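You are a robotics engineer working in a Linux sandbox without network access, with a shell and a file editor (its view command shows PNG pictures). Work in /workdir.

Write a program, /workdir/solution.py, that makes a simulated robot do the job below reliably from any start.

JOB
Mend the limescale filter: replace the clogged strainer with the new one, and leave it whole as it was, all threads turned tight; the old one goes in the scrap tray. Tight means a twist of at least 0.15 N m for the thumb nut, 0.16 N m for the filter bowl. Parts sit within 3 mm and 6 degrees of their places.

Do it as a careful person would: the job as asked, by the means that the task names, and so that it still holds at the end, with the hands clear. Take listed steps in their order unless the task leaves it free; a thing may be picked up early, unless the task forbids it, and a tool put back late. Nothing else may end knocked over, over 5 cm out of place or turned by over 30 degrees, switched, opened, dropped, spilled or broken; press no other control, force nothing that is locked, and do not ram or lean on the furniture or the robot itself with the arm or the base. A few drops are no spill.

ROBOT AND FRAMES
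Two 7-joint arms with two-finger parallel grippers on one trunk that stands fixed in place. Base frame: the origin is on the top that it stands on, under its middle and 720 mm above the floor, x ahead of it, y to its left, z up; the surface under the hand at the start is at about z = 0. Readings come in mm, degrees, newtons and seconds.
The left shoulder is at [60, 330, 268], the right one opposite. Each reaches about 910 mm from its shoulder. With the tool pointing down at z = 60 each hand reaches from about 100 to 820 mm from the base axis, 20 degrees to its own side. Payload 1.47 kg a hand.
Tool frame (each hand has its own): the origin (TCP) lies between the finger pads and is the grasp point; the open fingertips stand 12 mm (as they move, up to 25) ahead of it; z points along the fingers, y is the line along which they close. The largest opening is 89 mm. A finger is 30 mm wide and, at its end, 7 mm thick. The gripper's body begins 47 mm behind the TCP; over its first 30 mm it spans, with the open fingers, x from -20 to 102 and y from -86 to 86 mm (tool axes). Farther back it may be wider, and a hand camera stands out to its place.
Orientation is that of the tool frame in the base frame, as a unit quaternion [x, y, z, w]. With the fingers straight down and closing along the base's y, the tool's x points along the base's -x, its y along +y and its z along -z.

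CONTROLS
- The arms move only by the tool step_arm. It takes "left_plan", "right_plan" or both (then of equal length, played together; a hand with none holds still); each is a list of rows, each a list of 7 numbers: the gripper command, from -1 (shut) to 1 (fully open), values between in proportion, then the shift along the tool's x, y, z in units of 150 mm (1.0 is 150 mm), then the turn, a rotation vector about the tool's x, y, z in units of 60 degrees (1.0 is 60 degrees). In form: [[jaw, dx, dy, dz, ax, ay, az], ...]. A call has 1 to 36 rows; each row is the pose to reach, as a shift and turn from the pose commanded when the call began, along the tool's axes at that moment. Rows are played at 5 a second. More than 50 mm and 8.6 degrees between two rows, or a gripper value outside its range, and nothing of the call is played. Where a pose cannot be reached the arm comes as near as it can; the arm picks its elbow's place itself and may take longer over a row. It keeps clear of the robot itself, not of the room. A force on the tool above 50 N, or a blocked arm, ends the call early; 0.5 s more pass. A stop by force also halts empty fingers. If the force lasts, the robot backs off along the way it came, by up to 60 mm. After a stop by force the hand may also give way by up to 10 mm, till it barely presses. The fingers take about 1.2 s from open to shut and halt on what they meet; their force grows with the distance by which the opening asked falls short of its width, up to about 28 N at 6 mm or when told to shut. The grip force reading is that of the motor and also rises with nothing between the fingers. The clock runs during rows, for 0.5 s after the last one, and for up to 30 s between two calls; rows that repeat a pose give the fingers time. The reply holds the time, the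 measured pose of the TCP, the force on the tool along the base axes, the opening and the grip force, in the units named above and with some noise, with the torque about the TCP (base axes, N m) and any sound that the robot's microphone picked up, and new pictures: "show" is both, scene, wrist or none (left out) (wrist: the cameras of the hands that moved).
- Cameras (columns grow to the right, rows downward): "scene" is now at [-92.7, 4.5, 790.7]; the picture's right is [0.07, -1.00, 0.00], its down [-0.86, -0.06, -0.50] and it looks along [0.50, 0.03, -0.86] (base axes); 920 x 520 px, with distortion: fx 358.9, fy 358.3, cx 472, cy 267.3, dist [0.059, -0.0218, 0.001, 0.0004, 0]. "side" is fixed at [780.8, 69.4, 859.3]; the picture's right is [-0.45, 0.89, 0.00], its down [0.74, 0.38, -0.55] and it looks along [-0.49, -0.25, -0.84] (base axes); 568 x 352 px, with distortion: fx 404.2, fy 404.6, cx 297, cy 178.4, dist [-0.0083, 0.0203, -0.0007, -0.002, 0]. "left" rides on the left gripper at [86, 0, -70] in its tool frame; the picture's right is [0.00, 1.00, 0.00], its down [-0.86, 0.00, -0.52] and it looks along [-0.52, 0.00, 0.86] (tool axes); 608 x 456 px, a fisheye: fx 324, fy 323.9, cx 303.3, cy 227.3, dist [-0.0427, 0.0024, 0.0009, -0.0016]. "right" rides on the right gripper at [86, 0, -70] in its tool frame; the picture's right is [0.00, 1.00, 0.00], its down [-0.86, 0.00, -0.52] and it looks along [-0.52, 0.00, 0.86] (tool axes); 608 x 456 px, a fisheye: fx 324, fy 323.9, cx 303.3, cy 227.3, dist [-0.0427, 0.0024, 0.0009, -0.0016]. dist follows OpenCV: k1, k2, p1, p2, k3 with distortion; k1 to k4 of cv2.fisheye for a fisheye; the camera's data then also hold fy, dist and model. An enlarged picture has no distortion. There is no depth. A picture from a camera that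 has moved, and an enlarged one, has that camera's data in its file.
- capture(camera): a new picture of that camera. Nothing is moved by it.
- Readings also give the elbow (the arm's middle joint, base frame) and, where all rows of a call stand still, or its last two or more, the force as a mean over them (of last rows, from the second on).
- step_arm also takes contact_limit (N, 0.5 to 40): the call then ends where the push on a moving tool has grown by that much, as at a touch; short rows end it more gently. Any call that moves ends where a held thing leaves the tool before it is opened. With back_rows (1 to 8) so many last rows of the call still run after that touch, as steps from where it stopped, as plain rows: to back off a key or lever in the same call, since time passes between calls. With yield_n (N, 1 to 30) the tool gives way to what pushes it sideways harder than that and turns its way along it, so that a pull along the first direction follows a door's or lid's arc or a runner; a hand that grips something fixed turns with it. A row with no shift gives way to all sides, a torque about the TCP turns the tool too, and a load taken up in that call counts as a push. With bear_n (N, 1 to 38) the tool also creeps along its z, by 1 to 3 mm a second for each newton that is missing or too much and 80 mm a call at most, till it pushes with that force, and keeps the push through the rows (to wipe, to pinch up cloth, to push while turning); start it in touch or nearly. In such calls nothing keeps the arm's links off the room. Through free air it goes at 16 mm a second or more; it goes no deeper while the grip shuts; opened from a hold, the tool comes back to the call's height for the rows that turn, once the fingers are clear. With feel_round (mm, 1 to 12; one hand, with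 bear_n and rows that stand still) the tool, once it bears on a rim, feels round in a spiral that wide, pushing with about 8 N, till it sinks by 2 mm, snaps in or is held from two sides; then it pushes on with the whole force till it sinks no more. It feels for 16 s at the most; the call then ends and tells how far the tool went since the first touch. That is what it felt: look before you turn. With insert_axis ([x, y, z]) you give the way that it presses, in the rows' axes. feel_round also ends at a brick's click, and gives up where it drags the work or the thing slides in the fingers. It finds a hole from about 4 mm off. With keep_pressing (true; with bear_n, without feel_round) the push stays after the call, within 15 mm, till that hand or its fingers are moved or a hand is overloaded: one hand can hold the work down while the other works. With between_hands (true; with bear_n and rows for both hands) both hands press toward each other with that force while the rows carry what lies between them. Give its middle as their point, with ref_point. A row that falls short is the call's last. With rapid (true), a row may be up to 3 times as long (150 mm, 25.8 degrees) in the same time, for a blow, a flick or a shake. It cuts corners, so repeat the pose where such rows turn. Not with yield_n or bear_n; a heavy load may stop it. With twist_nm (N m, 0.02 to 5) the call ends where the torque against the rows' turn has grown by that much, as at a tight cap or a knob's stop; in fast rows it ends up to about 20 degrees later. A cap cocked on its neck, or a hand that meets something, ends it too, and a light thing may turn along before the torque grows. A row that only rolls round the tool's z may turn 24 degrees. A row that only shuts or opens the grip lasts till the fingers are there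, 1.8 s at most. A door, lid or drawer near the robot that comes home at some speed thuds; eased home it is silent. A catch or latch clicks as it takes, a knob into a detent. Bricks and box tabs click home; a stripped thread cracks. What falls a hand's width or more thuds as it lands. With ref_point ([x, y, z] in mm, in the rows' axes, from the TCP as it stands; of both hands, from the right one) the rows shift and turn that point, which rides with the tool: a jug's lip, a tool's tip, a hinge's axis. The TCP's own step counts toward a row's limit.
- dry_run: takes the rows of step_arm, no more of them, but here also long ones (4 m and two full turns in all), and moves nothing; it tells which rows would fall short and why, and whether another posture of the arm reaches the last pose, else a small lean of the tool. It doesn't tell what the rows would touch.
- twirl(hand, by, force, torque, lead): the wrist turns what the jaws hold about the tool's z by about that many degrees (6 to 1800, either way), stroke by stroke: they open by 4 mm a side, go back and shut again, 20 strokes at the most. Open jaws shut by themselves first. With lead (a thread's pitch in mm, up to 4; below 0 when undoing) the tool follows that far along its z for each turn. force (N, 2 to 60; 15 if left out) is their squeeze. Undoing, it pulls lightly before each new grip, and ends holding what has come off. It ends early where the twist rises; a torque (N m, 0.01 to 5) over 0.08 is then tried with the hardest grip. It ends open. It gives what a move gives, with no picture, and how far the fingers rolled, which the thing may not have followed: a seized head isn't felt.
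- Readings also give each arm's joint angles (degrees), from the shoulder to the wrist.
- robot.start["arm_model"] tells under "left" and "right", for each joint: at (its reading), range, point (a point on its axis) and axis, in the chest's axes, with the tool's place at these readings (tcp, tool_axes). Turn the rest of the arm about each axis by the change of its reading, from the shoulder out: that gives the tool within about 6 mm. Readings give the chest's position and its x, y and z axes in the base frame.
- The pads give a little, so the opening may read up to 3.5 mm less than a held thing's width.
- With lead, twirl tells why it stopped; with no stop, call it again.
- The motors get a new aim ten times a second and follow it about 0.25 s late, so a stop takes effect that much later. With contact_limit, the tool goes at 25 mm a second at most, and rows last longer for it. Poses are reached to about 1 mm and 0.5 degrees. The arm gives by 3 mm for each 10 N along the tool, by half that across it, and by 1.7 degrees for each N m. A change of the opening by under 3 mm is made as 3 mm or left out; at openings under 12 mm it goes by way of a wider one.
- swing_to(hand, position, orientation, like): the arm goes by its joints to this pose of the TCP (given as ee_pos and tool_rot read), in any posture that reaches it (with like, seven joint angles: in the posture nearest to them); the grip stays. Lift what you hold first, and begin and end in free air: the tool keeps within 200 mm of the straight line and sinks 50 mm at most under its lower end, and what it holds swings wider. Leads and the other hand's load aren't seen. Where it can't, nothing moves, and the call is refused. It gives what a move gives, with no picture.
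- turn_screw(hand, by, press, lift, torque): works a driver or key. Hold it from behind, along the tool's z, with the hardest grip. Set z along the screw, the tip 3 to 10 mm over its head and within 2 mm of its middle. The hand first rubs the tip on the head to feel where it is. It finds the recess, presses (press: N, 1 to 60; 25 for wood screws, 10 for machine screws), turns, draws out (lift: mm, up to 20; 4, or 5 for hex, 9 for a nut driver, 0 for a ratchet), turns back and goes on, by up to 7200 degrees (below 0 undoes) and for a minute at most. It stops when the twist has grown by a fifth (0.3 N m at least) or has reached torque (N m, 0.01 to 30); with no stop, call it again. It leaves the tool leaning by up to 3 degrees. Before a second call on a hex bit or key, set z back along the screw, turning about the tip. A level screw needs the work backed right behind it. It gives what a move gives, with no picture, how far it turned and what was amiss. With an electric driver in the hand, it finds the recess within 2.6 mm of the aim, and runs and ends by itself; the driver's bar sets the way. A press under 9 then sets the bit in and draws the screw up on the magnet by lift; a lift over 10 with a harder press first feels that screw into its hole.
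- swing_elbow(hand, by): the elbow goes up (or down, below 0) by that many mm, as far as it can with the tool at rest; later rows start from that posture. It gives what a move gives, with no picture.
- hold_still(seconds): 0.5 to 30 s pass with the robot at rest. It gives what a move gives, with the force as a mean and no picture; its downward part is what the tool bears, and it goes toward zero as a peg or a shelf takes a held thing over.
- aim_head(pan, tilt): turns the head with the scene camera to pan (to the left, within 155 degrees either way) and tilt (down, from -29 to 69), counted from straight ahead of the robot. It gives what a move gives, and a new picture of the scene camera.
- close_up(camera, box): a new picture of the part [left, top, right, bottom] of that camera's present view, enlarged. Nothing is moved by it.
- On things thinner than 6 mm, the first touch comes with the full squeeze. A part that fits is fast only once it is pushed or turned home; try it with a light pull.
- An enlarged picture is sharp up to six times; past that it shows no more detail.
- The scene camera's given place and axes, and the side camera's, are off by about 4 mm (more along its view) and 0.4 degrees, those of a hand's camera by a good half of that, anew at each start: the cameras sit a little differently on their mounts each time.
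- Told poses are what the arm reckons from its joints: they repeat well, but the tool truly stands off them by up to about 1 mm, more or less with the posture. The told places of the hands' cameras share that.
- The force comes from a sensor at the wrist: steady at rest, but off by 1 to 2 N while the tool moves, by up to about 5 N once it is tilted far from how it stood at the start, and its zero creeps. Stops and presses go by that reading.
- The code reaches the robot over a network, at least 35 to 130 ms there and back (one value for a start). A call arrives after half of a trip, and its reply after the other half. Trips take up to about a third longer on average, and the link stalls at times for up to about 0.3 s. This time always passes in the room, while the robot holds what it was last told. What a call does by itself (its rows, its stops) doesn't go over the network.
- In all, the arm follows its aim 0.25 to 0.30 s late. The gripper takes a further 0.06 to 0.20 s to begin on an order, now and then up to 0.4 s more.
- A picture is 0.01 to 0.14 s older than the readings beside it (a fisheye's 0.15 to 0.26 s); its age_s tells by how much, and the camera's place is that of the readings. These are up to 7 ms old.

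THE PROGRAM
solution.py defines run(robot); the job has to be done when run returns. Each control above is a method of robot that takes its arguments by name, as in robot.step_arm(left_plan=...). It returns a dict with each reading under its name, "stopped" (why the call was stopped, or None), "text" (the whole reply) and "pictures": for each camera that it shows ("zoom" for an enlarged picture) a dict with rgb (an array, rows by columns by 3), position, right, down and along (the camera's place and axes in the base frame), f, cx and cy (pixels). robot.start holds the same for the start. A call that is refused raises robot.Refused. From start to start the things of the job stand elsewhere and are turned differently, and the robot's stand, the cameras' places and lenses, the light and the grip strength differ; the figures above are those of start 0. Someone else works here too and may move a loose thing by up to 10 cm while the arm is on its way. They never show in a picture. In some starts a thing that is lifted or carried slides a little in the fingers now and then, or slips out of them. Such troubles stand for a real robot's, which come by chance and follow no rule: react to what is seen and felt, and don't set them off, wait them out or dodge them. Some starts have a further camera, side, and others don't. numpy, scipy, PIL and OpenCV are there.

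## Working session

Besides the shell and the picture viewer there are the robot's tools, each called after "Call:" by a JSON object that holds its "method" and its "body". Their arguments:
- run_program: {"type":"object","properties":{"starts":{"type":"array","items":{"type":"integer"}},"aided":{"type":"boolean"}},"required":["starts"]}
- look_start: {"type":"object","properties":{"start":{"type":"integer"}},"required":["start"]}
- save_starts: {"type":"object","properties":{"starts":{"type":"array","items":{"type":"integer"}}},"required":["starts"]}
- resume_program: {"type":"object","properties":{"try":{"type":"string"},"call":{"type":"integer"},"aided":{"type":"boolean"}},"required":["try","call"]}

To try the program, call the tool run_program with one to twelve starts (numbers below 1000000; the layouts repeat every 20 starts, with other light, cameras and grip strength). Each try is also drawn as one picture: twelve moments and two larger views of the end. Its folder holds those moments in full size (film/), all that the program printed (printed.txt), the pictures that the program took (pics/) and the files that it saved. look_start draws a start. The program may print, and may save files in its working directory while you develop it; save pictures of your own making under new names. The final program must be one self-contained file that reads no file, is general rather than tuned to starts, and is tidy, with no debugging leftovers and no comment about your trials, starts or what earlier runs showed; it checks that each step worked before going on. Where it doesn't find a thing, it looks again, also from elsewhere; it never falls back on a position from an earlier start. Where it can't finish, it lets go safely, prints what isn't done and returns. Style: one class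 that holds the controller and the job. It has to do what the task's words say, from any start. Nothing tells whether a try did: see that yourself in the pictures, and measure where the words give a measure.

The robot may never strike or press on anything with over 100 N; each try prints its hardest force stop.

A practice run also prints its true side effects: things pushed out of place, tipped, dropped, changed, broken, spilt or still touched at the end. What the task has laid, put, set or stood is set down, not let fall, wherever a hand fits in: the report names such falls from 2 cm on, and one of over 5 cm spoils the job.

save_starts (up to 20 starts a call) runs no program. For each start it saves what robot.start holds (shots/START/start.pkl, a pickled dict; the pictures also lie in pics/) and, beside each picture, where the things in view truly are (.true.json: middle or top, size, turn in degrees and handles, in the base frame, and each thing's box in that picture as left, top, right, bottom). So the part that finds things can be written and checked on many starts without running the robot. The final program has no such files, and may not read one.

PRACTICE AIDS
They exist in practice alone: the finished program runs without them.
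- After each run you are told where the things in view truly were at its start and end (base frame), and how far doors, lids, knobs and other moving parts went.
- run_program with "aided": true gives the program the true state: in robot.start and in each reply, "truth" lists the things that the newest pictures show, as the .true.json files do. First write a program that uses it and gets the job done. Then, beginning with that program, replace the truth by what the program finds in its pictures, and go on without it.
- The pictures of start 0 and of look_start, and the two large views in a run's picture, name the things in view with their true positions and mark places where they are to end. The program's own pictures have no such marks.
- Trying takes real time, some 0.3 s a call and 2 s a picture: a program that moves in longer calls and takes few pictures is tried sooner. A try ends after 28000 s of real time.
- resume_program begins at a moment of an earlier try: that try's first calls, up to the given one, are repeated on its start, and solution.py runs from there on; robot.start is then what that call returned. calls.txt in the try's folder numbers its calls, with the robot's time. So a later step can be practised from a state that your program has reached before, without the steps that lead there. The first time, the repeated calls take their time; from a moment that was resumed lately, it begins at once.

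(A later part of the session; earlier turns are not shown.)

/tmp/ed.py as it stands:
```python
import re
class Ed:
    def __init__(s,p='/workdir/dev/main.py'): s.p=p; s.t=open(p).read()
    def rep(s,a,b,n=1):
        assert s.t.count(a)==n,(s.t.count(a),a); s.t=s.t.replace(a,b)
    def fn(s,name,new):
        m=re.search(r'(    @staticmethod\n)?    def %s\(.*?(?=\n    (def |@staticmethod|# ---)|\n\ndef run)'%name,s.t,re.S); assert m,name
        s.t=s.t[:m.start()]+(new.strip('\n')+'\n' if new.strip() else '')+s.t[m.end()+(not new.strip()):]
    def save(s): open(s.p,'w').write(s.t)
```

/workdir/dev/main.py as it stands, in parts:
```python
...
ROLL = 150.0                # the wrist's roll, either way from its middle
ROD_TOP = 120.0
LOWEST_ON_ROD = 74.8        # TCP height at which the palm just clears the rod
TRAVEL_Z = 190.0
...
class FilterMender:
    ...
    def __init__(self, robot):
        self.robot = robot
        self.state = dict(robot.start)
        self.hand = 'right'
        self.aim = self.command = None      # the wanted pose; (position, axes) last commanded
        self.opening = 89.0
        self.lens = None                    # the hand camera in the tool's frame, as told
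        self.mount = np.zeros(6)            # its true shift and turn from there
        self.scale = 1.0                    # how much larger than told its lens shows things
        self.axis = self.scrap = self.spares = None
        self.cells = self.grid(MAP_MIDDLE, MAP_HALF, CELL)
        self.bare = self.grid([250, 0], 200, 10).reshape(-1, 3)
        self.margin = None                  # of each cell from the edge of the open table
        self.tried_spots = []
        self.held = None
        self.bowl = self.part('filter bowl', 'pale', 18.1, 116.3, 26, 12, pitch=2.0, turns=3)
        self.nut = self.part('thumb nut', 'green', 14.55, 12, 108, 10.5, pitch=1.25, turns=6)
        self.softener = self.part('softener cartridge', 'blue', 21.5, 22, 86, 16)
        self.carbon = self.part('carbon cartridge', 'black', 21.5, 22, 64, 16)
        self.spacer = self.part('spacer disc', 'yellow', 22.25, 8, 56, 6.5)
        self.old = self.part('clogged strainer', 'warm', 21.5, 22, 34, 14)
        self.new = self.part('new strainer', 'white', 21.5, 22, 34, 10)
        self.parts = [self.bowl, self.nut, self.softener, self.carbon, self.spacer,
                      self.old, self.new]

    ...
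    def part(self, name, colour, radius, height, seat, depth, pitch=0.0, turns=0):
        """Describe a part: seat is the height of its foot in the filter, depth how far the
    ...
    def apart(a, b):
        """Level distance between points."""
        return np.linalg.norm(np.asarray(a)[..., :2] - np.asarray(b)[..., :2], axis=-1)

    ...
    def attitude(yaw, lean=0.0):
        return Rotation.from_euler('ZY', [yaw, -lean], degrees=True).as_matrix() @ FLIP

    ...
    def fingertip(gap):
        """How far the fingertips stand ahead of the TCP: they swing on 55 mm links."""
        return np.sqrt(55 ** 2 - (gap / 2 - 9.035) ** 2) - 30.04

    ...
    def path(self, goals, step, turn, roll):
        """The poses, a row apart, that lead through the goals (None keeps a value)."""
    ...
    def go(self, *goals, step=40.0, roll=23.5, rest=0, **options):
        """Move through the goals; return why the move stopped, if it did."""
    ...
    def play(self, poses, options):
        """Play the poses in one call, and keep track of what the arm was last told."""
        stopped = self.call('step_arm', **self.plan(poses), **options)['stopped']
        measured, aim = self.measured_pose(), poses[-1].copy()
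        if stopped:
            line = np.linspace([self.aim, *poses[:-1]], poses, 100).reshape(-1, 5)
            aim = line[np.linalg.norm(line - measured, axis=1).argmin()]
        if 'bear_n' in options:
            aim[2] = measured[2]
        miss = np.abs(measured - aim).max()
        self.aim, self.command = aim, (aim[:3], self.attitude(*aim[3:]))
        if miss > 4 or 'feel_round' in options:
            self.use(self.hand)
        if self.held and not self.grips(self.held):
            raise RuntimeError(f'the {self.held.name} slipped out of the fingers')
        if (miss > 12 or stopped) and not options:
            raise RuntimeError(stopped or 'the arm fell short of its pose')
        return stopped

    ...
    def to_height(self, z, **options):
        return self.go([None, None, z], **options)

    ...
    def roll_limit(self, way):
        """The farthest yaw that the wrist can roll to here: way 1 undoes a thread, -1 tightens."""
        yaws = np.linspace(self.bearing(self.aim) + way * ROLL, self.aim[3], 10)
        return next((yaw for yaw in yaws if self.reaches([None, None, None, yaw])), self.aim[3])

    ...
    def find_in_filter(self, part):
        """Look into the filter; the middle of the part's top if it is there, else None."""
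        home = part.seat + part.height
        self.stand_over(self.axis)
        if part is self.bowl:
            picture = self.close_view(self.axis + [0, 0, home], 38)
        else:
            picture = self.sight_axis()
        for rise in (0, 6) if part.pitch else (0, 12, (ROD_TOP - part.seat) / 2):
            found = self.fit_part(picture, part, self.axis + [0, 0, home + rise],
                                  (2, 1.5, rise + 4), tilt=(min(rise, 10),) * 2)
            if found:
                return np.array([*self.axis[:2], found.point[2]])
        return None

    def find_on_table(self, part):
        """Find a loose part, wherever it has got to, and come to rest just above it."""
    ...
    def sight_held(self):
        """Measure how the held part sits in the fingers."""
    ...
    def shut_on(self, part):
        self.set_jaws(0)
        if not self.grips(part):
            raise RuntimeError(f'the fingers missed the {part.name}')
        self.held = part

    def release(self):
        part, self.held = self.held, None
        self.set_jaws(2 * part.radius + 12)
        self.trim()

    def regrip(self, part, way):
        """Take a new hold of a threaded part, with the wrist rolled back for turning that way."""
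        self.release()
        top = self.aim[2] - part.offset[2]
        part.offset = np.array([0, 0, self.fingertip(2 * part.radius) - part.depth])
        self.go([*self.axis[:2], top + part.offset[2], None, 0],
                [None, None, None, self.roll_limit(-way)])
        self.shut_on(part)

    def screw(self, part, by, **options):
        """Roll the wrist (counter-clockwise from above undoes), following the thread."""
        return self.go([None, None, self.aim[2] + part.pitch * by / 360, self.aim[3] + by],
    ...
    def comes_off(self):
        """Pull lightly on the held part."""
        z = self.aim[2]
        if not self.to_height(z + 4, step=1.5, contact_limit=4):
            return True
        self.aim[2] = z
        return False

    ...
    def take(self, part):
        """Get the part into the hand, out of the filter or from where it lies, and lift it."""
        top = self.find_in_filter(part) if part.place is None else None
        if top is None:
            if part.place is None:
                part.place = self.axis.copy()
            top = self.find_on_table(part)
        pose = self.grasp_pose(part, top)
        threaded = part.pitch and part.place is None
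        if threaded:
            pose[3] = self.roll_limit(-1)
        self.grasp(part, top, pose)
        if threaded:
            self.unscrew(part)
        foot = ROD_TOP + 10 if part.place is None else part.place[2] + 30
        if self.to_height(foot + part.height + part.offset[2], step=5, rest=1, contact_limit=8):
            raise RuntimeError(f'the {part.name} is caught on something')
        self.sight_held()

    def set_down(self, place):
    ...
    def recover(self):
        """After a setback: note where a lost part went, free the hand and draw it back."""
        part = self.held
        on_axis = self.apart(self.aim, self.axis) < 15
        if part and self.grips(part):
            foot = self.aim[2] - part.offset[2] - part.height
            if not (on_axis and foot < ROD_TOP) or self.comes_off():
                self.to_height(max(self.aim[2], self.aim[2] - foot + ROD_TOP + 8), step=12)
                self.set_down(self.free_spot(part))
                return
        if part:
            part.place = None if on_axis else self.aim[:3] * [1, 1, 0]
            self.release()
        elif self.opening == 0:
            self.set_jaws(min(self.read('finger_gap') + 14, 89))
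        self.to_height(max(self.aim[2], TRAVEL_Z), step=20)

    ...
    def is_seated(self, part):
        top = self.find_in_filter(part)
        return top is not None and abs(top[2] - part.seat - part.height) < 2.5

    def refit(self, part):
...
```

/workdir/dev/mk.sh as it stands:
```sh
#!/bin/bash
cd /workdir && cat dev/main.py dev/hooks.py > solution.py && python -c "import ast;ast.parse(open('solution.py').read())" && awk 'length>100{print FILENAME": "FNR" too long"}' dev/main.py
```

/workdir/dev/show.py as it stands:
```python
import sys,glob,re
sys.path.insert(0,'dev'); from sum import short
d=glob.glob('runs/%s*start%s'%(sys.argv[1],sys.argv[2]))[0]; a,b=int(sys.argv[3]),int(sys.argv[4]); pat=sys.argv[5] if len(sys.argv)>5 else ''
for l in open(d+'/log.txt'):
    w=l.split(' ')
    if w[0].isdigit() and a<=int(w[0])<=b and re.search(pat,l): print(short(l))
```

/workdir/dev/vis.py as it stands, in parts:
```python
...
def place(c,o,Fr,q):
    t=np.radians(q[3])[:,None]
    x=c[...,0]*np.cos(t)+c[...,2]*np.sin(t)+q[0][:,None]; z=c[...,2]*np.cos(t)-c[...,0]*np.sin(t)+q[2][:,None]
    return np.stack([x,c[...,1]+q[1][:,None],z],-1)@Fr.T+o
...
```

```bash
cd /workdir && cp dev/main.py dev/main_v3.py && cat > /tmp/e1.py <<'E'
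import sys; sys.path.insert(0,'/tmp')
from ed import Ed
e=Ed()
e.rep("18.1, 116.3, 26, 12, pitch","18.1, 116.3, 26, 10, pitch")
e.rep("""        self.aim, self.command = aim, (aim[:3], self.attitude(*aim[3:]))
""","""        give = [0, 0, 0 if stopped else GIVE * options.get('bear_n', 0)]
        self.aim, self.command = aim, (aim[:3] - give, self.attitude(*aim[3:]))
""")
e.rep("""ROD_TOP = 120.0
""","""GIVE = 0.3                  # of the arm along the tool, for each newton
ROD_TOP = 120.0
""")
e.rep("""            if found:
                return np.array([*self.axis[:2], found.point[2]])
""","""            if found:
                eye = picture['position']
                stretch = self.apart(eye, self.axis) / self.apart(eye, found.point)
                return self.axis + [0, 0, eye[2] + (found.point[2] - eye[2]) * stretch]
""")
e.fn('regrip','''
    def regrip(self, part, way):
        """Take a new hold of a threaded part, with the wrist rolled back for turning that way."""
        self.release()
        top = self.aim[2] - part.offset[2]
        part.offset = np.array([0, 0, self.fingertip(2 * part.radius) - part.depth])
        z = top + part.offset[2]
        self.go([*self.axis[:2], z + 2, None, 0], [None, None, None, self.roll_limit(-way)],
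                [None, None, z], rest=1)
        self.shut_on(part)
''')
e.rep("""        foot = ROD_TOP + 10 if part.place is None else part.place[2] + 30
        if self.to_height(foot + part.height + part.offset[2], step=5, rest=1, contact_limit=8):
            raise RuntimeError(f'the {part.name} is caught on something')
        self.sight_held()
""","""        if not self.lift(ROD_TOP + 10 if part.place is None else part.place[2] + 30):
            raise RuntimeError(f'the {part.name} is caught on something')
        self.sight_held()

    def foot(self):
        return self.aim[2] - self.held.offset[2] - self.held.height

    def lift(self, foot):
        \"\"\"Raise the held part's foot to this height; go back down if anything holds it.\"\"\"
        z = self.aim[2]
        caught = self.to_height(z + foot - self.foot(), step=5, rest=1, contact_limit=8)
        if caught:
            self.to_height(z, step=5, contact_limit=12)
        return not caught
""")
e.rep("""            foot = self.aim[2] - part.offset[2] - part.height
            if not (on_axis and foot < ROD_TOP) or self.comes_off():
                self.to_height(max(self.aim[2], self.aim[2] - foot + ROD_TOP + 8), step=12)
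                self.set_down""","""            if self.foot() > ROD_TOP or self.lift(ROD_TOP + 10):
                self.set_down""")
e.rep("""        return top is not None and abs(top[2] - part.seat - part.height) < 2.5
""","""        return top is not None and top[2] - part.seat - part.height < (2.5 if part.pitch else 5)
""")
e.save()
E
python /tmp/e1.py && dev/mk.sh; python dev/show.py 017 23 385 410 | cut -c1-170
```

```text
385 M travel<find_in_filter t571 [373.2,-112.6,189.6,169.9,-0.1] F [0.,0.4,-0.4] Mz 0.00 g 41.
386 FIT sight_axis<find_in_filter filter head match 0.51 [372.9,-112.4,0.] tilt [0.,-0.] err [-0.1,0.6,0.]
386 FIT find_in_filter thumb nut match 0.76 [372.2,-112.2,120.8] tilt [-0.,0.] err [-0.8,0.8,0.8]
386 STEP refit filter bowl t571
388 M travel<hover t574 [324.2,-285.7,179.,145.,0.] F [-0.2,0.6,-0.2] Mz 0.01 g 50.4
389 FIT hover filter bowl match 1.00 [324.5,-284.,116.] tilt [-0.,0.] err [0.5,0.,-0.1]
391 M grasp<take t577 [324.8,-283.8,148.1,145.,0.] F [0.,0.6,-0.2] Mz 0.01 g 50.4
392 M grasp<take t578 [324.5,-283.8,128.2,145.,0.] F [-0.2,0.5,-0.5] Mz 0.01 g 50.4
393 M set_jaws<shut_on t580 [324.5,-283.8,128.3,144.8,0.1] F [0.,0.3,-0.4] Mz 0.02 g 35.3
394 M take<refit t582 [324.6,-283.7,158.3,144.8,0.] F [0.1,0.5,-1.3] Mz 0.01 g 35.3
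394 H filter bowl [0.3,-0.7,75.3,-0.]
395 FIT sight_held filter bowl match 0.58 [322.9,-282.6,144.1] tilt [0.,2.] err [-2.1,1.4,2.9]
395 FIT sight_held filter bowl match 0.91 [324.9,-283.8,140.6] tilt [0.,-0.1] err [-0.1,0.2,-0.6]
397 M travel<lower_onto_filter t585 [351.5,-189.3,268.1,158.5,0.1] F [0.,0.3,-0.6] Mz 0.01 g 0. STOP the held thing left the to
397 MOVED filter bowl [325.,-284.,83.,46.,0.] [440.,-189.,31.,131.,89.]
397 TROUBLE RuntimeError('the filter bowl slipped out of the fingers')
398 M set_jaws<release t587 [351.5,-189.1,268.,158.4,0.1] F [0.1,0.4,-0.5] Mz 0.01 g 47.9
399 M recover t588 [351.5,-189.1,268.1,158.4,0.1] F [0.1,0.4,-0.6] Mz 0.01 g 47.9
399 STEP refit filter bowl t588
401 M travel<hover t590 [351.,-189.6,178.4,160.8,0.3] F [0.,0.4,-0.5] Mz 0.01 g 51.1
402 FIT hover filter bowl match 0.36 [356.4,-194.7,109.3] tilt [0.,0.] err [-84.6,-3.7,21.2]
402 REJECT filter bowl
403 LOC find_on_table<take pale 0.23 [463.2,6.6,0.] 0.22 [445.2,-73.4,0.]
404 FIT find_on_table filter bowl match 0.30 [477.1,6.,116.9] tilt [-0.,-0.] err [36.1,197.,28.7]
404 REJECT filter bowl
405 FIT find_on_table filter bowl match 0.27 [429.6,-75.9,120.4] tilt [-0.,0.] err [-11.4,115.1,32.3]
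405 REJECT filter bowl
406 FIT find_on_table filter bowl match 0.28 [490.2,-22.4,121.1] tilt [-0.,-0.] err [49.2,168.6,33.]
406 REJECT filter bowl
407 M travel<outlooks t596 [351.2,-189.4,269.9,-44.,0.] F [0.,0.4,-0.6] Mz 0.01 g 51.1
408 LOC find_on_table<take pale 0.33 [489.2,12.6,0.] 0.25 [511.2,-9.4,0.]
409 FIT find_on_table filter bowl match 0.28 [502.8,7.2,119.2] tilt [-0.,-0.] err [61.8,198.2,31.]
409 REJECT filter bowl
410 FIT find_on_table filter bowl match 0.28 [502.4,6.4,120.] tilt [-0.,-0.] err [61.4,197.4,31.8]
410 REJECT filter bowl
```

View /workdir/runs/017_start23/film.png

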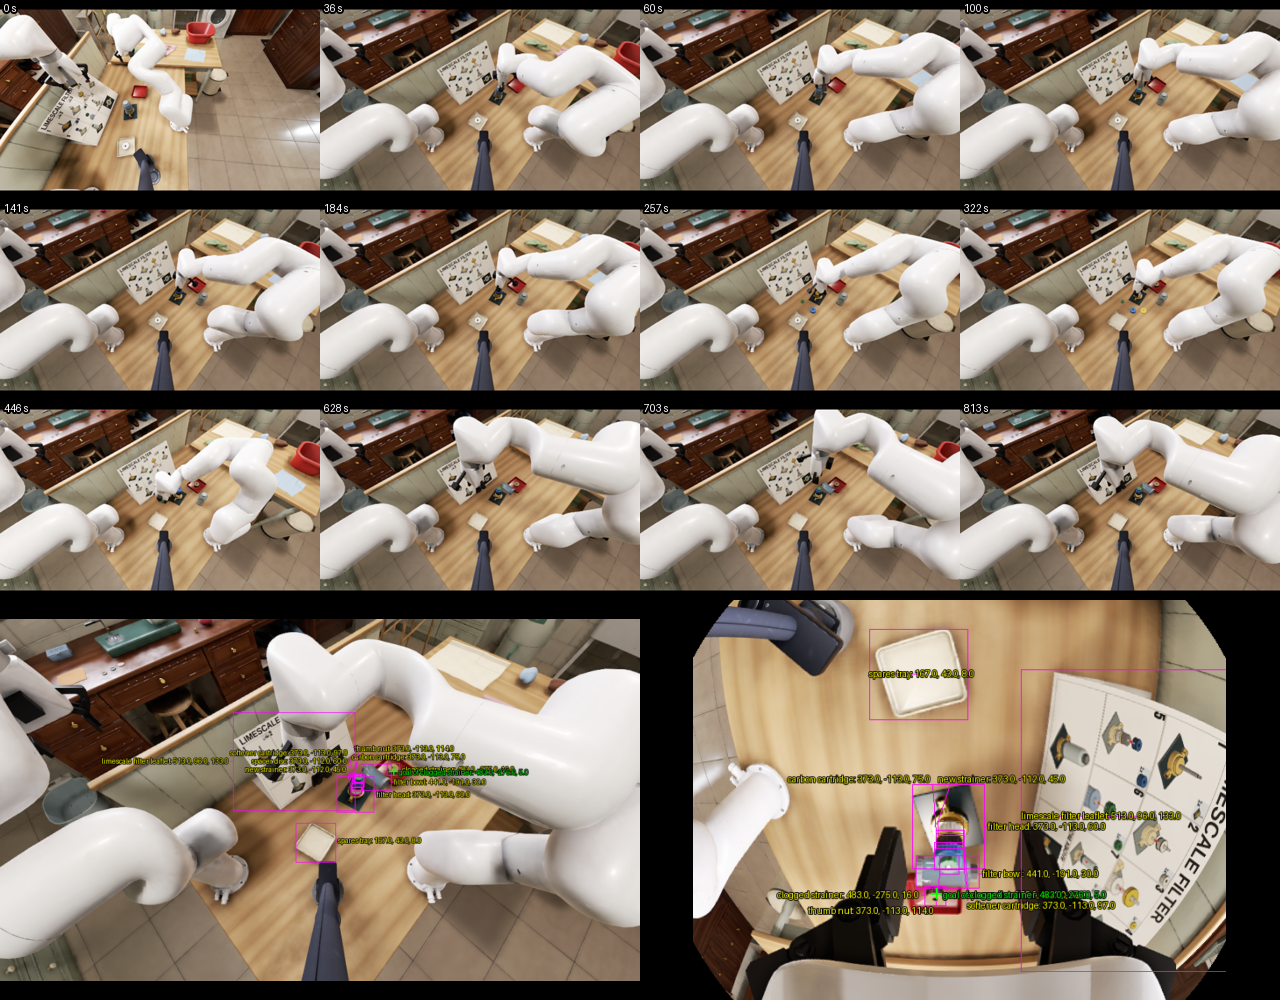

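Call:
{"method": "run_program", "body": {"starts": [4,8,12,19,100,101,102,103,105,106,107,109], "aided": true}}

```text
start 4: the program ran to its end; ended at 594 s after 408 calls; force stops 0; side effects: none; picture: runs/018_start4/film.png
truly, at the start (base frame, mm): filter head middle [365.0, -114.0, 60.0], turned -62.0 degrees; new strainer middle [205.0, 36.0, 16.0], turned -72.0 degrees; spacer disc middle [365.0, -114.0, 60.0], turned -62.0 degrees; carbon cartridge middle [365.0, -114.0, 75.0], turned -62.0 degrees; softener cartridge middle [365.0, -114.0, 97.0], turned -62.0 degrees; thumb nut middle [365.0, -114.0, 114.0], turned -62.0 degrees; filter bowl middle [365.0, -114.0, 84.0], turned -62.0 degrees; clogged strainer middle [365.0, -114.0, 45.0], turned -62.0 degrees; filter scrap tray top [491.0, -279.0, 5.0], turned -45.0 degrees; limescale filter leaflet middle [519.0, 81.0, 133.0], turned -42.0 degrees; scrap tray middle [491.0, -279.0, 13.0], turned -45.0 degrees; wet flannel middle [939.0, -519.0, 55.0], its own corners [[1015.0, -416.0, 43.0], [950.0, -475.0, 43.0], [857.0, -644.0, 43.0], [1037.0, -552.0, 44.0]], 49% lying open; spares tray middle [205.0, 36.0, 8.0], turned -72.0 degrees
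truly, at the end (base frame, mm): filter head middle [365.0, -114.0, 60.0], turned -62.0 degrees; new strainer middle [365.0, -115.0, 45.0], turned -102.0 degrees; spacer disc middle [366.0, -114.0, 60.0], turned 14.0 degrees; carbon cartridge middle [366.0, -114.0, 75.0], turned -61.0 degrees; softener cartridge middle [366.0, -114.0, 97.0], turned 89.0 degrees; thumb nut middle [365.0, -114.0, 114.0], turned 145.0 degrees; filter bowl middle [365.0, -114.0, 84.0], turned 44.0 degrees; clogged strainer middle [492.0, -280.0, 16.0], turned -91.0 degrees; filter scrap tray top [491.0, -279.0, 5.0], turned -45.0 degrees; limescale filter leaflet middle [519.0, 81.0, 133.0], turned -42.0 degrees; scrap tray middle [491.0, -279.0, 13.0], turned -45.0 degrees; spares tray middle [205.0, 36.0, 8.0], turned -72.0 degrees
The filter is mended.

start 8: the program ran to its end; ended at 585 s after 413 calls; force stops 0; side effects: none; picture: runs/018_start8/film.png
truly, at the start (base frame, mm): filter head middle [231.0, 139.0, 60.0], turned -99.0 degrees; new strainer middle [261.0, 306.0, 16.0], turned -93.0 degrees; spacer disc middle [231.0, 139.0, 60.0], turned -99.0 degrees; carbon cartridge middle [231.0, 139.0, 75.0], turned -99.0 degrees; softener cartridge middle [231.0, 139.0, 97.0], turned -99.0 degrees; thumb nut middle [231.0, 139.0, 114.0], turned -99.0 degrees; filter bowl middle [231.0, 139.0, 84.0], turned -99.0 degrees; clogged strainer middle [231.0, 139.0, 45.0], turned -99.0 degrees; filter scrap tray top [274.0, -155.0, 5.0], turned -101.0 degrees; limescale filter leaflet middle [508.0, 77.0, 133.0], turned -85.0 degrees; spares tray middle [261.0, 306.0, 8.0], turned -93.0 degrees; scrap tray middle [274.0, -155.0, 13.0], turned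 -101.0 degrees
truly, at the end (base frame, mm): filter head middle [231.0, 139.0, 60.0], turned -99.0 degrees; new strainer middle [232.0, 139.0, 45.0], turned -95.0 degrees; spacer disc middle [232.0, 139.0, 60.0], turned -27.0 degrees; carbon cartridge middle [232.0, 139.0, 75.0], turned -99.0 degrees; softener cartridge middle [232.0, 139.0, 97.0], turned -98.0 degrees; thumb nut middle [231.0, 139.0, 114.0], turned -152.0 degrees; filter bowl middle [231.0, 139.0, 84.0], turned -10.0 degrees; clogged strainer middle [276.0, -155.0, 16.0], turned -130.0 degrees; filter scrap tray top [274.0, -155.0, 5.0], turned -101.0 degrees; spares tray middle [261.0, 306.0, 8.0], turned -93.0 degrees; limescale filter leaflet middle [508.0, 77.0, 133.0], turned -85.0 degrees; scrap tray middle [274.0, -155.0, 13.0], turned -101.0 degrees
The filter is mended.

start 12: the program ran to its end; ended at 572 s after 407 calls; force stops 0; side effects: none; picture: runs/018_start12/film.png
truly, at the start (base frame, mm): filter head middle [381.0, -80.0, 60.0], turned -69.0 degrees; new strainer middle [177.0, 67.0, 16.0], turned -44.0 degrees; spacer disc middle [381.0, -80.0, 60.0], turned -69.0 degrees; carbon cartridge middle [381.0, -80.0, 75.0], turned -69.0 degrees; softener cartridge middle [381.0, -80.0, 97.0], turned -69.0 degrees; thumb nut middle [381.0, -80.0, 114.0], turned -69.0 degrees; filter bowl middle [381.0, -80.0, 84.0], turned -69.0 degrees; clogged strainer middle [381.0, -80.0, 45.0], turned -69.0 degrees; filter scrap tray top [498.0, -253.0, 5.0], turned -41.0 degrees; limescale filter leaflet middle [516.0, 79.0, 133.0], turned -49.0 degrees; scrap tray middle [498.0, -253.0, 13.0], turned -41.0 degrees; spares tray middle [177.0, 67.0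, 8.0], turned -44.0 degrees
truly, at the end (base frame, mm): filter head middle [381.0, -80.0, 60.0], turned -69.0 degrees; new strainer middle [381.0, -80.0, 45.0], turned -81.0 degrees; spacer disc middle [381.0, -80.0, 60.0], turned -99.0 degrees; carbon cartridge middle [381.0, -80.0, 75.0], turned -69.0 degrees; softener cartridge middle [381.0, -80.0, 97.0], turned -69.0 degrees; thumb nut middle [381.0, -80.0, 114.0], turned 116.0 degrees; filter bowl middle [381.0, -80.0, 84.0], turned 40.0 degrees; clogged strainer middle [500.0, -251.0, 16.0], turned -97.0 degrees; filter scrap tray top [498.0, -253.0, 5.0], turned -41.0 degrees; limescale filter leaflet middle [516.0, 79.0, 133.0], turned -49.0 degrees; scrap tray middle [498.0, -253.0, 13.0], turned -41.0 degrees; spares tray middle [177.0, 67.0, 8.0], turned -44.0 degrees
The filter is mended.

start 19: the program ran to its end; ended at 510 s after 349 calls; force stops 0; side effects: none; picture: runs/018_start19/film.png
truly, at the start (base frame, mm): filter head middle [301.0, -77.0, 60.0], turned -52.0 degrees; new strainer middle [261.0, 171.0, 16.0], turned -97.0 degrees; spacer disc middle [301.0, -77.0, 60.0], turned -52.0 degrees; carbon cartridge middle [301.0, -77.0, 75.0], turned -52.0 degrees; softener cartridge middle [301.0, -77.0, 97.0], turned -52.0 degrees; thumb nut middle [301.0, -77.0, 114.0], turned -52.0 degrees; filter bowl middle [301.0, -77.0, 84.0], turned -52.0 degrees; clogged strainer middle [301.0, -77.0, 45.0], turned -52.0 degrees; filter scrap tray top [278.0, -269.0, 5.0], turned -86.0 degrees; limescale filter leaflet middle [514.0, 21.0, 133.0], turned -85.0 degrees; scrap tray middle [278.0, -269.0, 13.0], turned -86.0 degrees; spares tray middle [261.0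, 171.0, 8.0], turned -97.0 degrees
truly, at the end (base frame, mm): filter head middle [300.0, -77.0, 60.0], turned -52.0 degrees; new strainer middle [300.0, -77.0, 45.0], turned -117.0 degrees; spacer disc middle [300.0, -77.0, 60.0], turned -66.0 degrees; carbon cartridge middle [300.0, -77.0, 75.0], turned -126.0 degrees; softener cartridge middle [300.0, -77.0, 97.0], turned -60.0 degrees; thumb nut middle [311.0, -29.0, 13.0], turned -168.0 degrees; filter bowl middle [178.0, 34.0, 58.0], turned 44.0 degrees; clogged strainer middle [278.0, -269.0, 16.0], turned -62.0 degrees; filter scrap tray top [278.0, -269.0, 5.0], turned -86.0 degrees; limescale filter leaflet middle [514.0, 21.0, 133.0], turned -85.0 degrees; spares tray middle [261.0, 171.0, 8.0], turned -97.0 degrees; scrap tray middle [278.0, -269.0, 13.0], turned -86.0 degrees; wet flannel middle [397.0, -730.0, 55.0], its own corners [[524.0, -712.0, 43.0], [436.0, -707.0, 43.0], [251.0, -761.0, 43.0], [443.0, -824.0, 44.0]], 49% lying open
Trying again: the thumb nut slipped out of the fingers
Trying again: the fingers met something beside the thumb nut
Trying again: the fingers met something beside the thumb nut
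Trying again: the fingers met something beside the thumb nut
Trying again: the fingers met something beside the thumb nut
Stopped: the fingers met something beside the thumb nut. Not done: fit the thumb nut; fit the filter bowl.

start 100: the program ran to its end; ended at 594 s after 407 calls; force stops 0; side effects: none; picture: runs/018_start100/film.png
truly, at the start (base frame, mm): filter head middle [406.0, -92.0, 60.0], turned -91.0 degrees; new strainer middle [365.0, 209.0, 16.0], turned -69.0 degrees; spacer disc middle [406.0, -92.0, 60.0], turned -91.0 degrees; carbon cartridge middle [406.0, -92.0, 75.0], turned -91.0 degrees; softener cartridge middle [406.0, -92.0, 97.0], turned -91.0 degrees; thumb nut middle [406.0, -92.0, 114.0], turned -91.0 degrees; filter bowl middle [406.0, -92.0, 84.0], turned -91.0 degrees; clogged strainer middle [406.0, -92.0, 45.0], turned -91.0 degrees; filter scrap tray top [339.0, -243.0, 5.0], turned -90.0 degrees; scrap tray middle [339.0, -243.0, 13.0], turned -90.0 degrees; limescale filter leaflet middle [610.0, 1.0, 133.0], turned -89.0 degrees; spares tray middle [365.0, 209.0, 8.0], turned -69.0 degrees
truly, at the end (base frame, mm): filter head middle [406.0, -92.0, 60.0], turned -91.0 degrees; new strainer middle [407.0, -92.0, 45.0], turned -96.0 degrees; spacer disc middle [406.0, -93.0, 60.0], turned 165.0 degrees; carbon cartridge middle [406.0, -92.0, 75.0], turned -91.0 degrees; softener cartridge middle [407.0, -92.0, 97.0], turned -91.0 degrees; thumb nut middle [406.0, -92.0, 114.0], turned 121.0 degrees; filter bowl middle [406.0, -92.0, 84.0], turned 16.0 degrees; clogged strainer middle [340.0, -243.0, 16.0], turned -104.0 degrees; filter scrap tray top [339.0, -243.0, 5.0], turned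 -90.0 degrees; limescale filter leaflet middle [610.0, 1.0, 133.0], turned -89.0 degrees; scrap tray middle [339.0, -243.0, 13.0], turned -90.0 degrees; spares tray middle [365.0, 209.0, 8.0], turned -69.0 degrees
The filter is mended.

start 101: the program ran to its end; ended at 655 s after 452 calls; force stops 0; side effects: none; picture: runs/018_start101/film.png
truly, at the start (base frame, mm): filter head middle [245.0, 148.0, 60.0], turned -108.0 degrees; new strainer middle [244.0, 305.0, 16.0], turned -90.0 degrees; spacer disc middle [245.0, 148.0, 60.0], turned -108.0 degrees; carbon cartridge middle [245.0, 148.0, 75.0], turned -108.0 degrees; softener cartridge middle [245.0, 148.0, 97.0], turned -108.0 degrees; thumb nut middle [245.0, 148.0, 114.0], turned -108.0 degrees; filter bowl middle [245.0, 148.0, 84.0], turned -108.0 degrees; clogged strainer middle [245.0, 148.0, 45.0], turned -108.0 degrees; filter scrap tray top [253.0, -143.0, 5.0], turned -90.0 degrees; limescale filter leaflet middle [526.0, 110.0, 133.0], turned -90.0 degrees; scrap tray middle [253.0, -143.0, 13.0], turned -90.0 degrees; spares tray middle [244.0, 305.0, 8.0], turned -90.0 degrees
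truly, at the end (base frame, mm): filter head middle [245.0, 147.0, 60.0], turned -108.0 degrees; new strainer middle [245.0, 147.0, 45.0], turned -96.0 degrees; spacer disc middle [246.0, 147.0, 60.0], turned -109.0 degrees; carbon cartridge middle [245.0, 148.0, 75.0], turned -94.0 degrees; softener cartridge middle [245.0, 148.0, 97.0], turned -4.0 degrees; thumb nut middle [245.0, 147.0, 114.0], turned -10.0 degrees; filter bowl middle [245.0, 147.0, 84.0], turned 3.0 degrees; clogged strainer middle [252.0, -140.0, 16.0], turned -133.0 degrees; filter scrap tray top [253.0, -143.0, 5.0], turned -90.0 degrees; spares tray middle [244.0, 305.0, 8.0], turned -90.0 degrees; limescale filter leaflet middle [526.0, 110.0, 133.0], turned -90.0 degrees; scrap tray middle [253.0, -143.0, 13.0], turned -90.0 degrees
Trying again: the carbon cartridge sits askew in the fingers
Trying again: the softener cartridge sits askew in the fingers
The filter is mended.

start 102: the program ran to its end; ended at 652 s after 452 calls; force stops 1, the hardest at 72 N; side effects: none; picture: runs/018_start102/film.png
truly, at the start (base frame, mm): filter head middle [357.0, -98.0, 60.0], turned -42.0 degrees; new strainer middle [161.0, 84.0, 16.0], turned -33.0 degrees; spacer disc middle [357.0, -98.0, 60.0], turned -42.0 degrees; carbon cartridge middle [357.0, -98.0, 75.0], turned -42.0 degrees; softener cartridge middle [357.0, -98.0, 97.0], turned -42.0 degrees; thumb nut middle [357.0, -98.0, 114.0], turned -42.0 degrees; filter bowl middle [357.0, -98.0, 84.0], turned -42.0 degrees; clogged strainer middle [357.0, -98.0, 45.0], turned -42.0 degrees; filter scrap tray top [463.0, -213.0, 5.0], turned -55.0 degrees; limescale filter leaflet middle [483.0, 106.0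, 133.0], turned -49.0 degrees; scrap tray middle [463.0, -213.0, 13.0], turned -55.0 degrees; spares tray middle [161.0, 84.0, 8.0], turned -33.0 degrees
truly, at the end (base frame, mm): filter head middle [357.0, -97.0, 60.0], turned -43.0 degrees; new strainer middle [358.0, -97.0, 45.0], turned -94.0 degrees; spacer disc middle [358.0, -97.0, 60.0], turned -124.0 degrees; carbon cartridge middle [357.0, -97.0, 75.0], turned -101.0 degrees; softener cartridge middle [357.0, -98.0, 97.0], turned -102.0 degrees; thumb nut middle [357.0, -97.0, 114.0], turned 18.0 degrees; filter bowl middle [357.0, -97.0, 84.0], turned 65.0 degrees; clogged strainer middle [462.0, -211.0, 16.0], turned -64.0 degrees; filter scrap tray top [463.0, -213.0, 5.0], turned -55.0 degrees; limescale filter leaflet middle [483.0, 106.0, 133.0], turned -49.0 degrees; scrap tray middle [463.0, -213.0, 13.0], turned -55.0 degrees; spares tray middle [161.0, 84.0, 8.0], turned -33.0 degrees
The filter is mended.

start 103: the program ran to its end; ended at 610 s after 409 calls; force stops 0; side effects: none; picture: runs/018_start103/film.png
truly, at the start (base frame, mm): filter head middle [373.0, -113.0, 60.0], turned -32.0 degrees; new strainer middle [167.0, 43.0, 16.0], turned -31.0 degrees; spacer disc middle [373.0, -113.0, 60.0], turned -32.0 degrees; carbon cartridge middle [373.0, -113.0, 75.0], turned -32.0 degrees; softener cartridge middle [373.0, -113.0, 97.0], turned -32.0 degrees; thumb nut middle [373.0, -113.0, 114.0], turned -32.0 degrees; filter bowl middle [373.0, -113.0, 84.0], turned -32.0 degrees; clogged strainer middle [373.0, -113.0, 45.0], turned -32.0 degrees; filter scrap tray top [482.0, -275.0, 5.0], turned -45.0 degrees; limescale filter leaflet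 middle [513.0, 96.0, 133.0], turned -47.0 degrees; scrap tray middle [482.0, -275.0, 13.0], turned -45.0 degrees; wet flannel middle [939.0, -519.0, 55.0], its own corners [[1015.0, -416.0, 43.0], [950.0, -475.0, 43.0], [857.0, -644.0, 43.0], [1037.0, -552.0, 44.0]], 49% lying open
truly, at the end (base frame, mm): filter head middle [373.0, -113.0, 60.0], turned -32.0 degrees; new strainer middle [373.0, -112.0, 45.0], turned -70.0 degrees; spacer disc middle [373.0, -112.0, 60.0], turned -31.0 degrees; carbon cartridge middle [373.0, -112.0, 75.0], turned -32.0 degrees; softener cartridge middle [373.0, -112.0, 97.0], turned -17.0 degrees; thumb nut middle [373.0, -113.0, 114.0], turned 100.0 degrees; filter bowl middle [373.0, -113.0, 84.0], turned 77.0 degrees; clogged strainer middle [483.0, -273.0, 16.0], turned -59.0 degrees; filter scrap tray top [482.0, -275.0, 5.0], turned -45.0 degrees; limescale filter leaflet middle [513.0, 96.0, 133.0], turned -47.0 degrees; scrap tray middle [482.0, -275.0, 13.0], turned -45.0 degrees; spares tray middle [167.0, 43.0, 8.0], turned -31.0 degrees
The filter is mended.

start 105: the program ran to its end; ended at 598 s after 404 calls; force stops 0; side effects: none; picture: runs/018_start105/film.png
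truly, at the start (base frame, mm): filter head middle [214.0, 126.0, 60.0], turned -78.0 degrees; new strainer middle [255.0, 308.0, 16.0], turned -71.0 degrees; spacer disc middle [214.0, 126.0, 60.0], turned -78.0 degrees; carbon cartridge middle [214.0, 126.0, 75.0], turned -78.0 degrees; softener cartridge middle [214.0, 126.0, 97.0], turned -78.0 degrees; thumb nut middle [214.0, 126.0, 114.0], turned -78.0 degrees; filter bowl middle [214.0, 126.0, 84.0], turned -78.0 degrees; clogged strainer middle [214.0, 126.0, 45.0], turned -78.0 degrees; filter scrap tray top [279.0, -137.0, 5.0], turned -99.0 degrees; limescale filter leaflet middle [519.0, 116.0, 133.0], turned -88.0 degrees; scrap tray middle [279.0, -137.0, 13.0], turned -99.0 degrees; spares tray middle [255.0, 308.0, 8.0], turned -71.0 degrees
truly, at the end (base frame, mm): filter head middle [214.0, 126.0, 60.0], turned -78.0 degrees; new strainer middle [213.0, 126.0, 45.0], turned -72.0 degrees; spacer disc middle [214.0, 127.0, 60.0], turned -153.0 degrees; carbon cartridge middle [214.0, 127.0, 75.0], turned -78.0 degrees; softener cartridge middle [214.0, 126.0, 97.0], turned -18.0 degrees; thumb nut middle [214.0, 126.0, 114.0], turned -2.0 degrees; filter bowl middle [214.0, 126.0, 84.0], turned 30.0 degrees; clogged strainer middle [279.0, -136.0, 16.0], turned -109.0 degrees; filter scrap tray top [279.0, -137.0, 5.0], turned -99.0 degrees; spares tray middle [255.0, 308.0, 8.0], turned -71.0 degrees; limescale filter leaflet middle [519.0, 116.0, 133.0], turned -88.0 degrees; scrap tray middle [279.0, -137.0, 13.0], turned -99.0 degrees
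The filter is mended.

start 106: the program ran to its end; ended at 701 s after 449 calls; force stops 0; side effects: none; picture: runs/018_start106/film.png
truly, at the start (base frame, mm): filter head middle [233.0, 133.0, 60.0], turned -97.0 degrees; new strainer middle [259.0, 298.0, 16.0], turned -90.0 degrees; spacer disc middle [233.0, 133.0, 60.0], turned -97.0 degrees; carbon cartridge middle [233.0, 133.0, 75.0], turned -97.0 degrees; softener cartridge middle [233.0, 133.0, 97.0], turned -97.0 degrees; thumb nut middle [233.0, 133.0, 114.0], turned -97.0 degrees; filter bowl middle [233.0, 133.0, 84.0], turned -97.0 degrees; clogged strainer middle [233.0, 133.0, 45.0], turned -97.0 degrees; filter scrap tray top [272.0, -168.0, 5.0], turned -106.0 degrees; limescale filter leaflet middle [506.0, 104.0, 133.0], turned -98.0 degrees; spares tray middle [259.0, 298.0, 8.0], turned -90.0 degrees; scrap tray middle [272.0, -168.0, 13.0], turned -106.0 degrees
truly, at the end (base frame, mm): filter head middle [235.0, 131.0, 60.0], turned -59.0 degrees; new strainer middle [235.0, 131.0, 45.0], turned -55.0 degrees; spacer disc middle [235.0, 131.0, 60.0], turned -57.0 degrees; carbon cartridge middle [235.0, 131.0, 75.0], turned 16.0 degrees; softener cartridge middle [235.0, 131.0, 97.0], turned 56.0 degrees; thumb nut middle [235.0, 131.0, 114.0], turned 126.0 degrees; filter bowl middle [235.0, 131.0, 84.0], turned -72.0 degrees; clogged strainer middle [273.0, -168.0, 16.0], turned -129.0 degrees; filter scrap tray top [272.0, -168.0, 5.0], turned -106.0 degrees; spares tray middle [259.0, 298.0, 8.0], turned -90.0 degrees; limescale filter leaflet middle [506.0, 104.0, 133.0], turned -98.0 degrees; scrap tray middle [272.0, -168.0, 13.0], turned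 -106.0 degrees
Trying again: the filter bowl does not go down over the rod
The filter is mended.

start 107: the program ran to its end; ended at 581 s after 399 calls; force stops 0; side effects: none; picture: runs/018_start107/film.png
truly, at the start (base frame, mm): filter head middle [325.0, -34.0, 60.0], turned -28.0 degrees; new strainer middle [169.0, 33.0, 16.0], turned -42.0 degrees; spacer disc middle [325.0, -34.0, 60.0], turned -28.0 degrees; carbon cartridge middle [325.0, -34.0, 75.0], turned -28.0 degrees; softener cartridge middle [325.0, -34.0, 97.0], turned -28.0 degrees; thumb nut middle [325.0, -34.0, 114.0], turned -28.0 degrees; filter bowl middle [325.0, -34.0, 84.0], turned -28.0 degrees; clogged strainer middle [325.0, -34.0, 45.0], turned -28.0 degrees; filter scrap tray top [531.0, -280.0, 5.0], turned -51.0 degrees; scrap tray middle [531.0, -280.0, 13.0], turned -51.0 degrees; limescale filter leaflet middle [516.0, 93.0, 133.0], turned -46.0 degrees; spares tray middle [169.0, 33.0, 8.0], turned -42.0 degrees
truly, at the end (base frame, mm): filter head middle [325.0, -34.0, 60.0], turned -28.0 degrees; new strainer middle [325.0, -34.0, 45.0], turned -66.0 degrees; spacer disc middle [325.0, -34.0, 60.0], turned -27.0 degrees; carbon cartridge middle [325.0, -33.0, 75.0], turned -28.0 degrees; softener cartridge middle [325.0, -34.0, 97.0], turned -27.0 degrees; thumb nut middle [325.0, -34.0, 114.0], turned -170.0 degrees; filter bowl middle [325.0, -34.0, 84.0], turned 79.0 degrees; clogged strainer middle [531.0, -280.0, 16.0], turned -70.0 degrees; filter scrap tray top [531.0, -280.0, 5.0], turned -51.0 degrees; limescale filter leaflet middle [516.0, 93.0, 133.0], turned -46.0 degrees; spares tray middle [169.0, 33.0, 8.0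], turned -42.0 degrees; scrap tray middle [531.0, -280.0, 13.0], turned -51.0 degrees
The filter is mended.

start 109: the program ran to its end; ended at 625 s after 408 calls; force stops 0; side effects: none; picture: runs/018_start109/film.png
truly, at the start (base frame, mm): filter head middle [217.0, 132.0, 60.0], turned -128.0 degrees; new strainer middle [240.0, 322.0, 16.0], turned -95.0 degrees; spacer disc middle [217.0, 132.0, 60.0], turned -128.0 degrees; carbon cartridge middle [217.0, 132.0, 75.0], turned -128.0 degrees; softener cartridge middle [217.0, 132.0, 97.0], turned -128.0 degrees; thumb nut middle [217.0, 132.0, 114.0], turned -128.0 degrees; filter bowl middle [217.0, 132.0, 84.0], turned -128.0 degrees; clogged strainer middle [217.0, 132.0, 45.0], turned -128.0 degrees; filter scrap tray top [267.0, -125.0, 5.0], turned -90.0 degrees; limescale filter leaflet middle [507.0, 77.0, 133.0], turned -97.0 degrees; spares tray middle [240.0, 322.0, 8.0], turned -95.0 degrees; scrap tray middle [267.0, -125.0, 13.0], turned -90.0 degrees
truly, at the end (base frame, mm): filter head middle [217.0, 132.0, 60.0], turned -128.0 degrees; new strainer middle [217.0, 132.0, 45.0], turned -99.0 degrees; spacer disc middle [218.0, 132.0, 60.0], turned -129.0 degrees; carbon cartridge middle [218.0, 131.0, 75.0], turned 52.0 degrees; softener cartridge middle [217.0, 131.0, 97.0], turned -173.0 degrees; thumb nut middle [217.0, 132.0, 114.0], turned 48.0 degrees; filter bowl middle [217.0, 132.0, 84.0], turned -19.0 degrees; clogged strainer middle [268.0, -127.0, 16.0], turned -154.0 degrees; filter scrap tray top [267.0, -125.0, 5.0], turned -90.0 degrees; spares tray middle [240.0, 322.0, 8.0], turned -95.0 degrees; limescale filter leaflet middle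 [507.0, 77.0, 133.0], turned -97.0 degrees; scrap tray middle [267.0, -125.0, 13.0], turned -90.0 degrees
The filter is mended.
```

```bash
cd /workdir && python dev/sum.py 018 | grep -v -E 'CAL|MOVED (new|spacer|carbon|soft).*refit filter' | cut -c1-150 | awk '/start(19|101|102|106)$/{p=1} /start(4|8|12|100|103|105|107|109)$/{p=0} p' | head -70; grep -h -n 'force on the tool rose\|above 50\|STOP.*blocked' runs/018_start102/log.txt | cut -c1-250 | head
```

```text
== runs/018_start19
   224 SLIDE new strainer [-0.8,-0.3,25.4,2.8] | refit new strain
   225 SLIDE new strainer [-1.2,-0.1,25.1,0.6] | refit new strain
   227 MOVED new strainer [300.,-77.,50.,-117.,0.] [300.,-77.,45.,-117.,0.] | refit new strain
   304 MOVED thumb nut [330.,50.,35.,-167.,0.] [311.,-29.,13.,-168.,0.] | refit thumb nut
   304 TROUBLE RuntimeError('the thumb nut slipped out of the fingers') | refit thumb nut
   320 TROUBLE RuntimeError('the fingers met something beside the thumb nut') | refit thumb nut
   327 TROUBLE RuntimeError('the fingers met something beside the thumb nut') | refit thumb nut
   334 TROUBLE RuntimeError('the fingers met something beside the thumb nut') | refit thumb nut
   341 TROUBLE RuntimeError('the fingers met something beside the thumb nut') | refit thumb nut
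   348 TROUBLE RuntimeError('the fingers met something beside the thumb nut') | refit thumb nut
  
   END  t510 head [300. -77. -52.] z [45.0, 60.0, 75.0, 97.0, 13.0, 58.0] yaw nut/bowl [-116, 96] old [ 0.  0. 11.]
== runs/018_start101
   226 MOVED new strainer [246.,147.,50.,-96.,1.] [245.,147.,45.,-96.,0.] | refit new strain
   261 SLIDE carbon cartridge [-0.,0.3,20.,11.8] | refit carbon car
   263 TROUBLE RuntimeError('the carbon cartridge sits askew in the fingers') | refit carbon car
   265 SLIDE carbon cartridge [0.1,0.4,19.4,-11.5] | refit carbon car
   302 SLIDE softener cartridge [0.7,0.5,19.9,11.9] | refit softener c
   304 TROUBLE RuntimeError('the softener cartridge sits askew in the fingers') | refit softener c
   306 SLIDE softener cartridge [0.8,0.4,19.1,-12.3] | refit softener c
   thumb nut:0.25,0.34 filter bowl:0.27,0.28
   END  t655 head [ 245.  147. -108.] z [45.0, 60.0, 75.0, 97.0, 114.0, 84.0] yaw nut/bowl [98, 111] old [-1.  3. 11.]
== runs/018_start102
   133 SLIDE thumb nut [-1.4,-0.7,16.1,-0.1] | lay_aside thumb 
   138 MOVED thumb nut [335.,-225.,11.,51.,1.] [335.,-227.,6.,51.,0.] | lay_aside thumb 
   153 SLIDE softener cartridge [-1.1,-2.1,19.4,-0.4] | lay_aside soften
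   225 SLIDE new strainer [-2.1,-0.9,24.4,3.9] | refit new strain
   226 SLIDE new strainer [-2.4,-0.9,24.4,-0.7] | refit new strain
   228 MOVED new strainer [358.,-97.,51.,-73.,0.] [357.,-97.,45.,-81.,0.] | refit new strain
   248 SLIDE spacer disc [-2.8,-0.8,19.5,-0.1] | refit spacer dis
   265 SLIDE carbon cartridge [-1.7,-0.1,23.,0.9] | refit carbon car
   316 SLIDE thumb nut [0.5,0.7,19.6,-0.8] | refit thumb nut
   425 SLIDE filter bowl [-0.1,1.2,74.2,-0.2] | refit filter bow
   thumb nut:0.12,0.13,0.11,0.08,0.09,0.10,0.10,0.09,0.12,0.10,0.10,0.08,0.10,0.10,0.10,0.00,0.09,0.07,0.24,0.18,0.19,0.07,0.01,0.10,0.30,0.30 filter 
   END  t652 head [357. -97. -43.] z [45.0, 60.0, 75.0, 97.0, 114.0, 84.0] yaw nut/bowl [61, 108] old [-1.  2. 11.]
== runs/018_start106
   189 MOVED spacer disc [470.,-181.,9.,-145.,0.] [470.,-181.,4.,-144.,0.] | lay_aside spacer
   228 MOVED new strainer [233.,132.,50.,-92.,0.] [233.,133.,45.,-94.,0.] | refit new strain
   305 SLIDE thumb nut [0.4,-0.1,18.1,-0.2] | refit thumb nut
   385 SLIDE filter bowl [-0.,0.5,76.8,-0.1] | refit filter bow
   390 TROUBLE RuntimeError('the filter bowl does not go down over the rod') | refit filter bow
   391 MOVED filter head [233.,133.,60.,-97.,0.] [232.,127.,60.,-97.,0.] | refit filter bow
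   391 MOVED thumb nut [234.,132.,114.,87.,0.] [232.,127.,114.,88.,0.] | refit filter bow
   405 MOVED filter head [232.,127.,60.,-97.,0.] [236.,131.,60.,-60.,0.] | refit filter bow
   405 MOVED thumb nut [232.,127.,114.,88.,0.] [236.,131.,114.,125.,0.] | refit filter bow
   thumb nut:0.33,0.33 filter bowl:0.02,0.02,0.02,0.02,0.02,0.01,0.25,0.28
   END  t701 head [235. 131. -59.] z [45.0, 60.0, 75.0, 97.0, 114.0, 84.0] yaw nut/bowl [-175, -13] old [ 1.  0. 11.]
```

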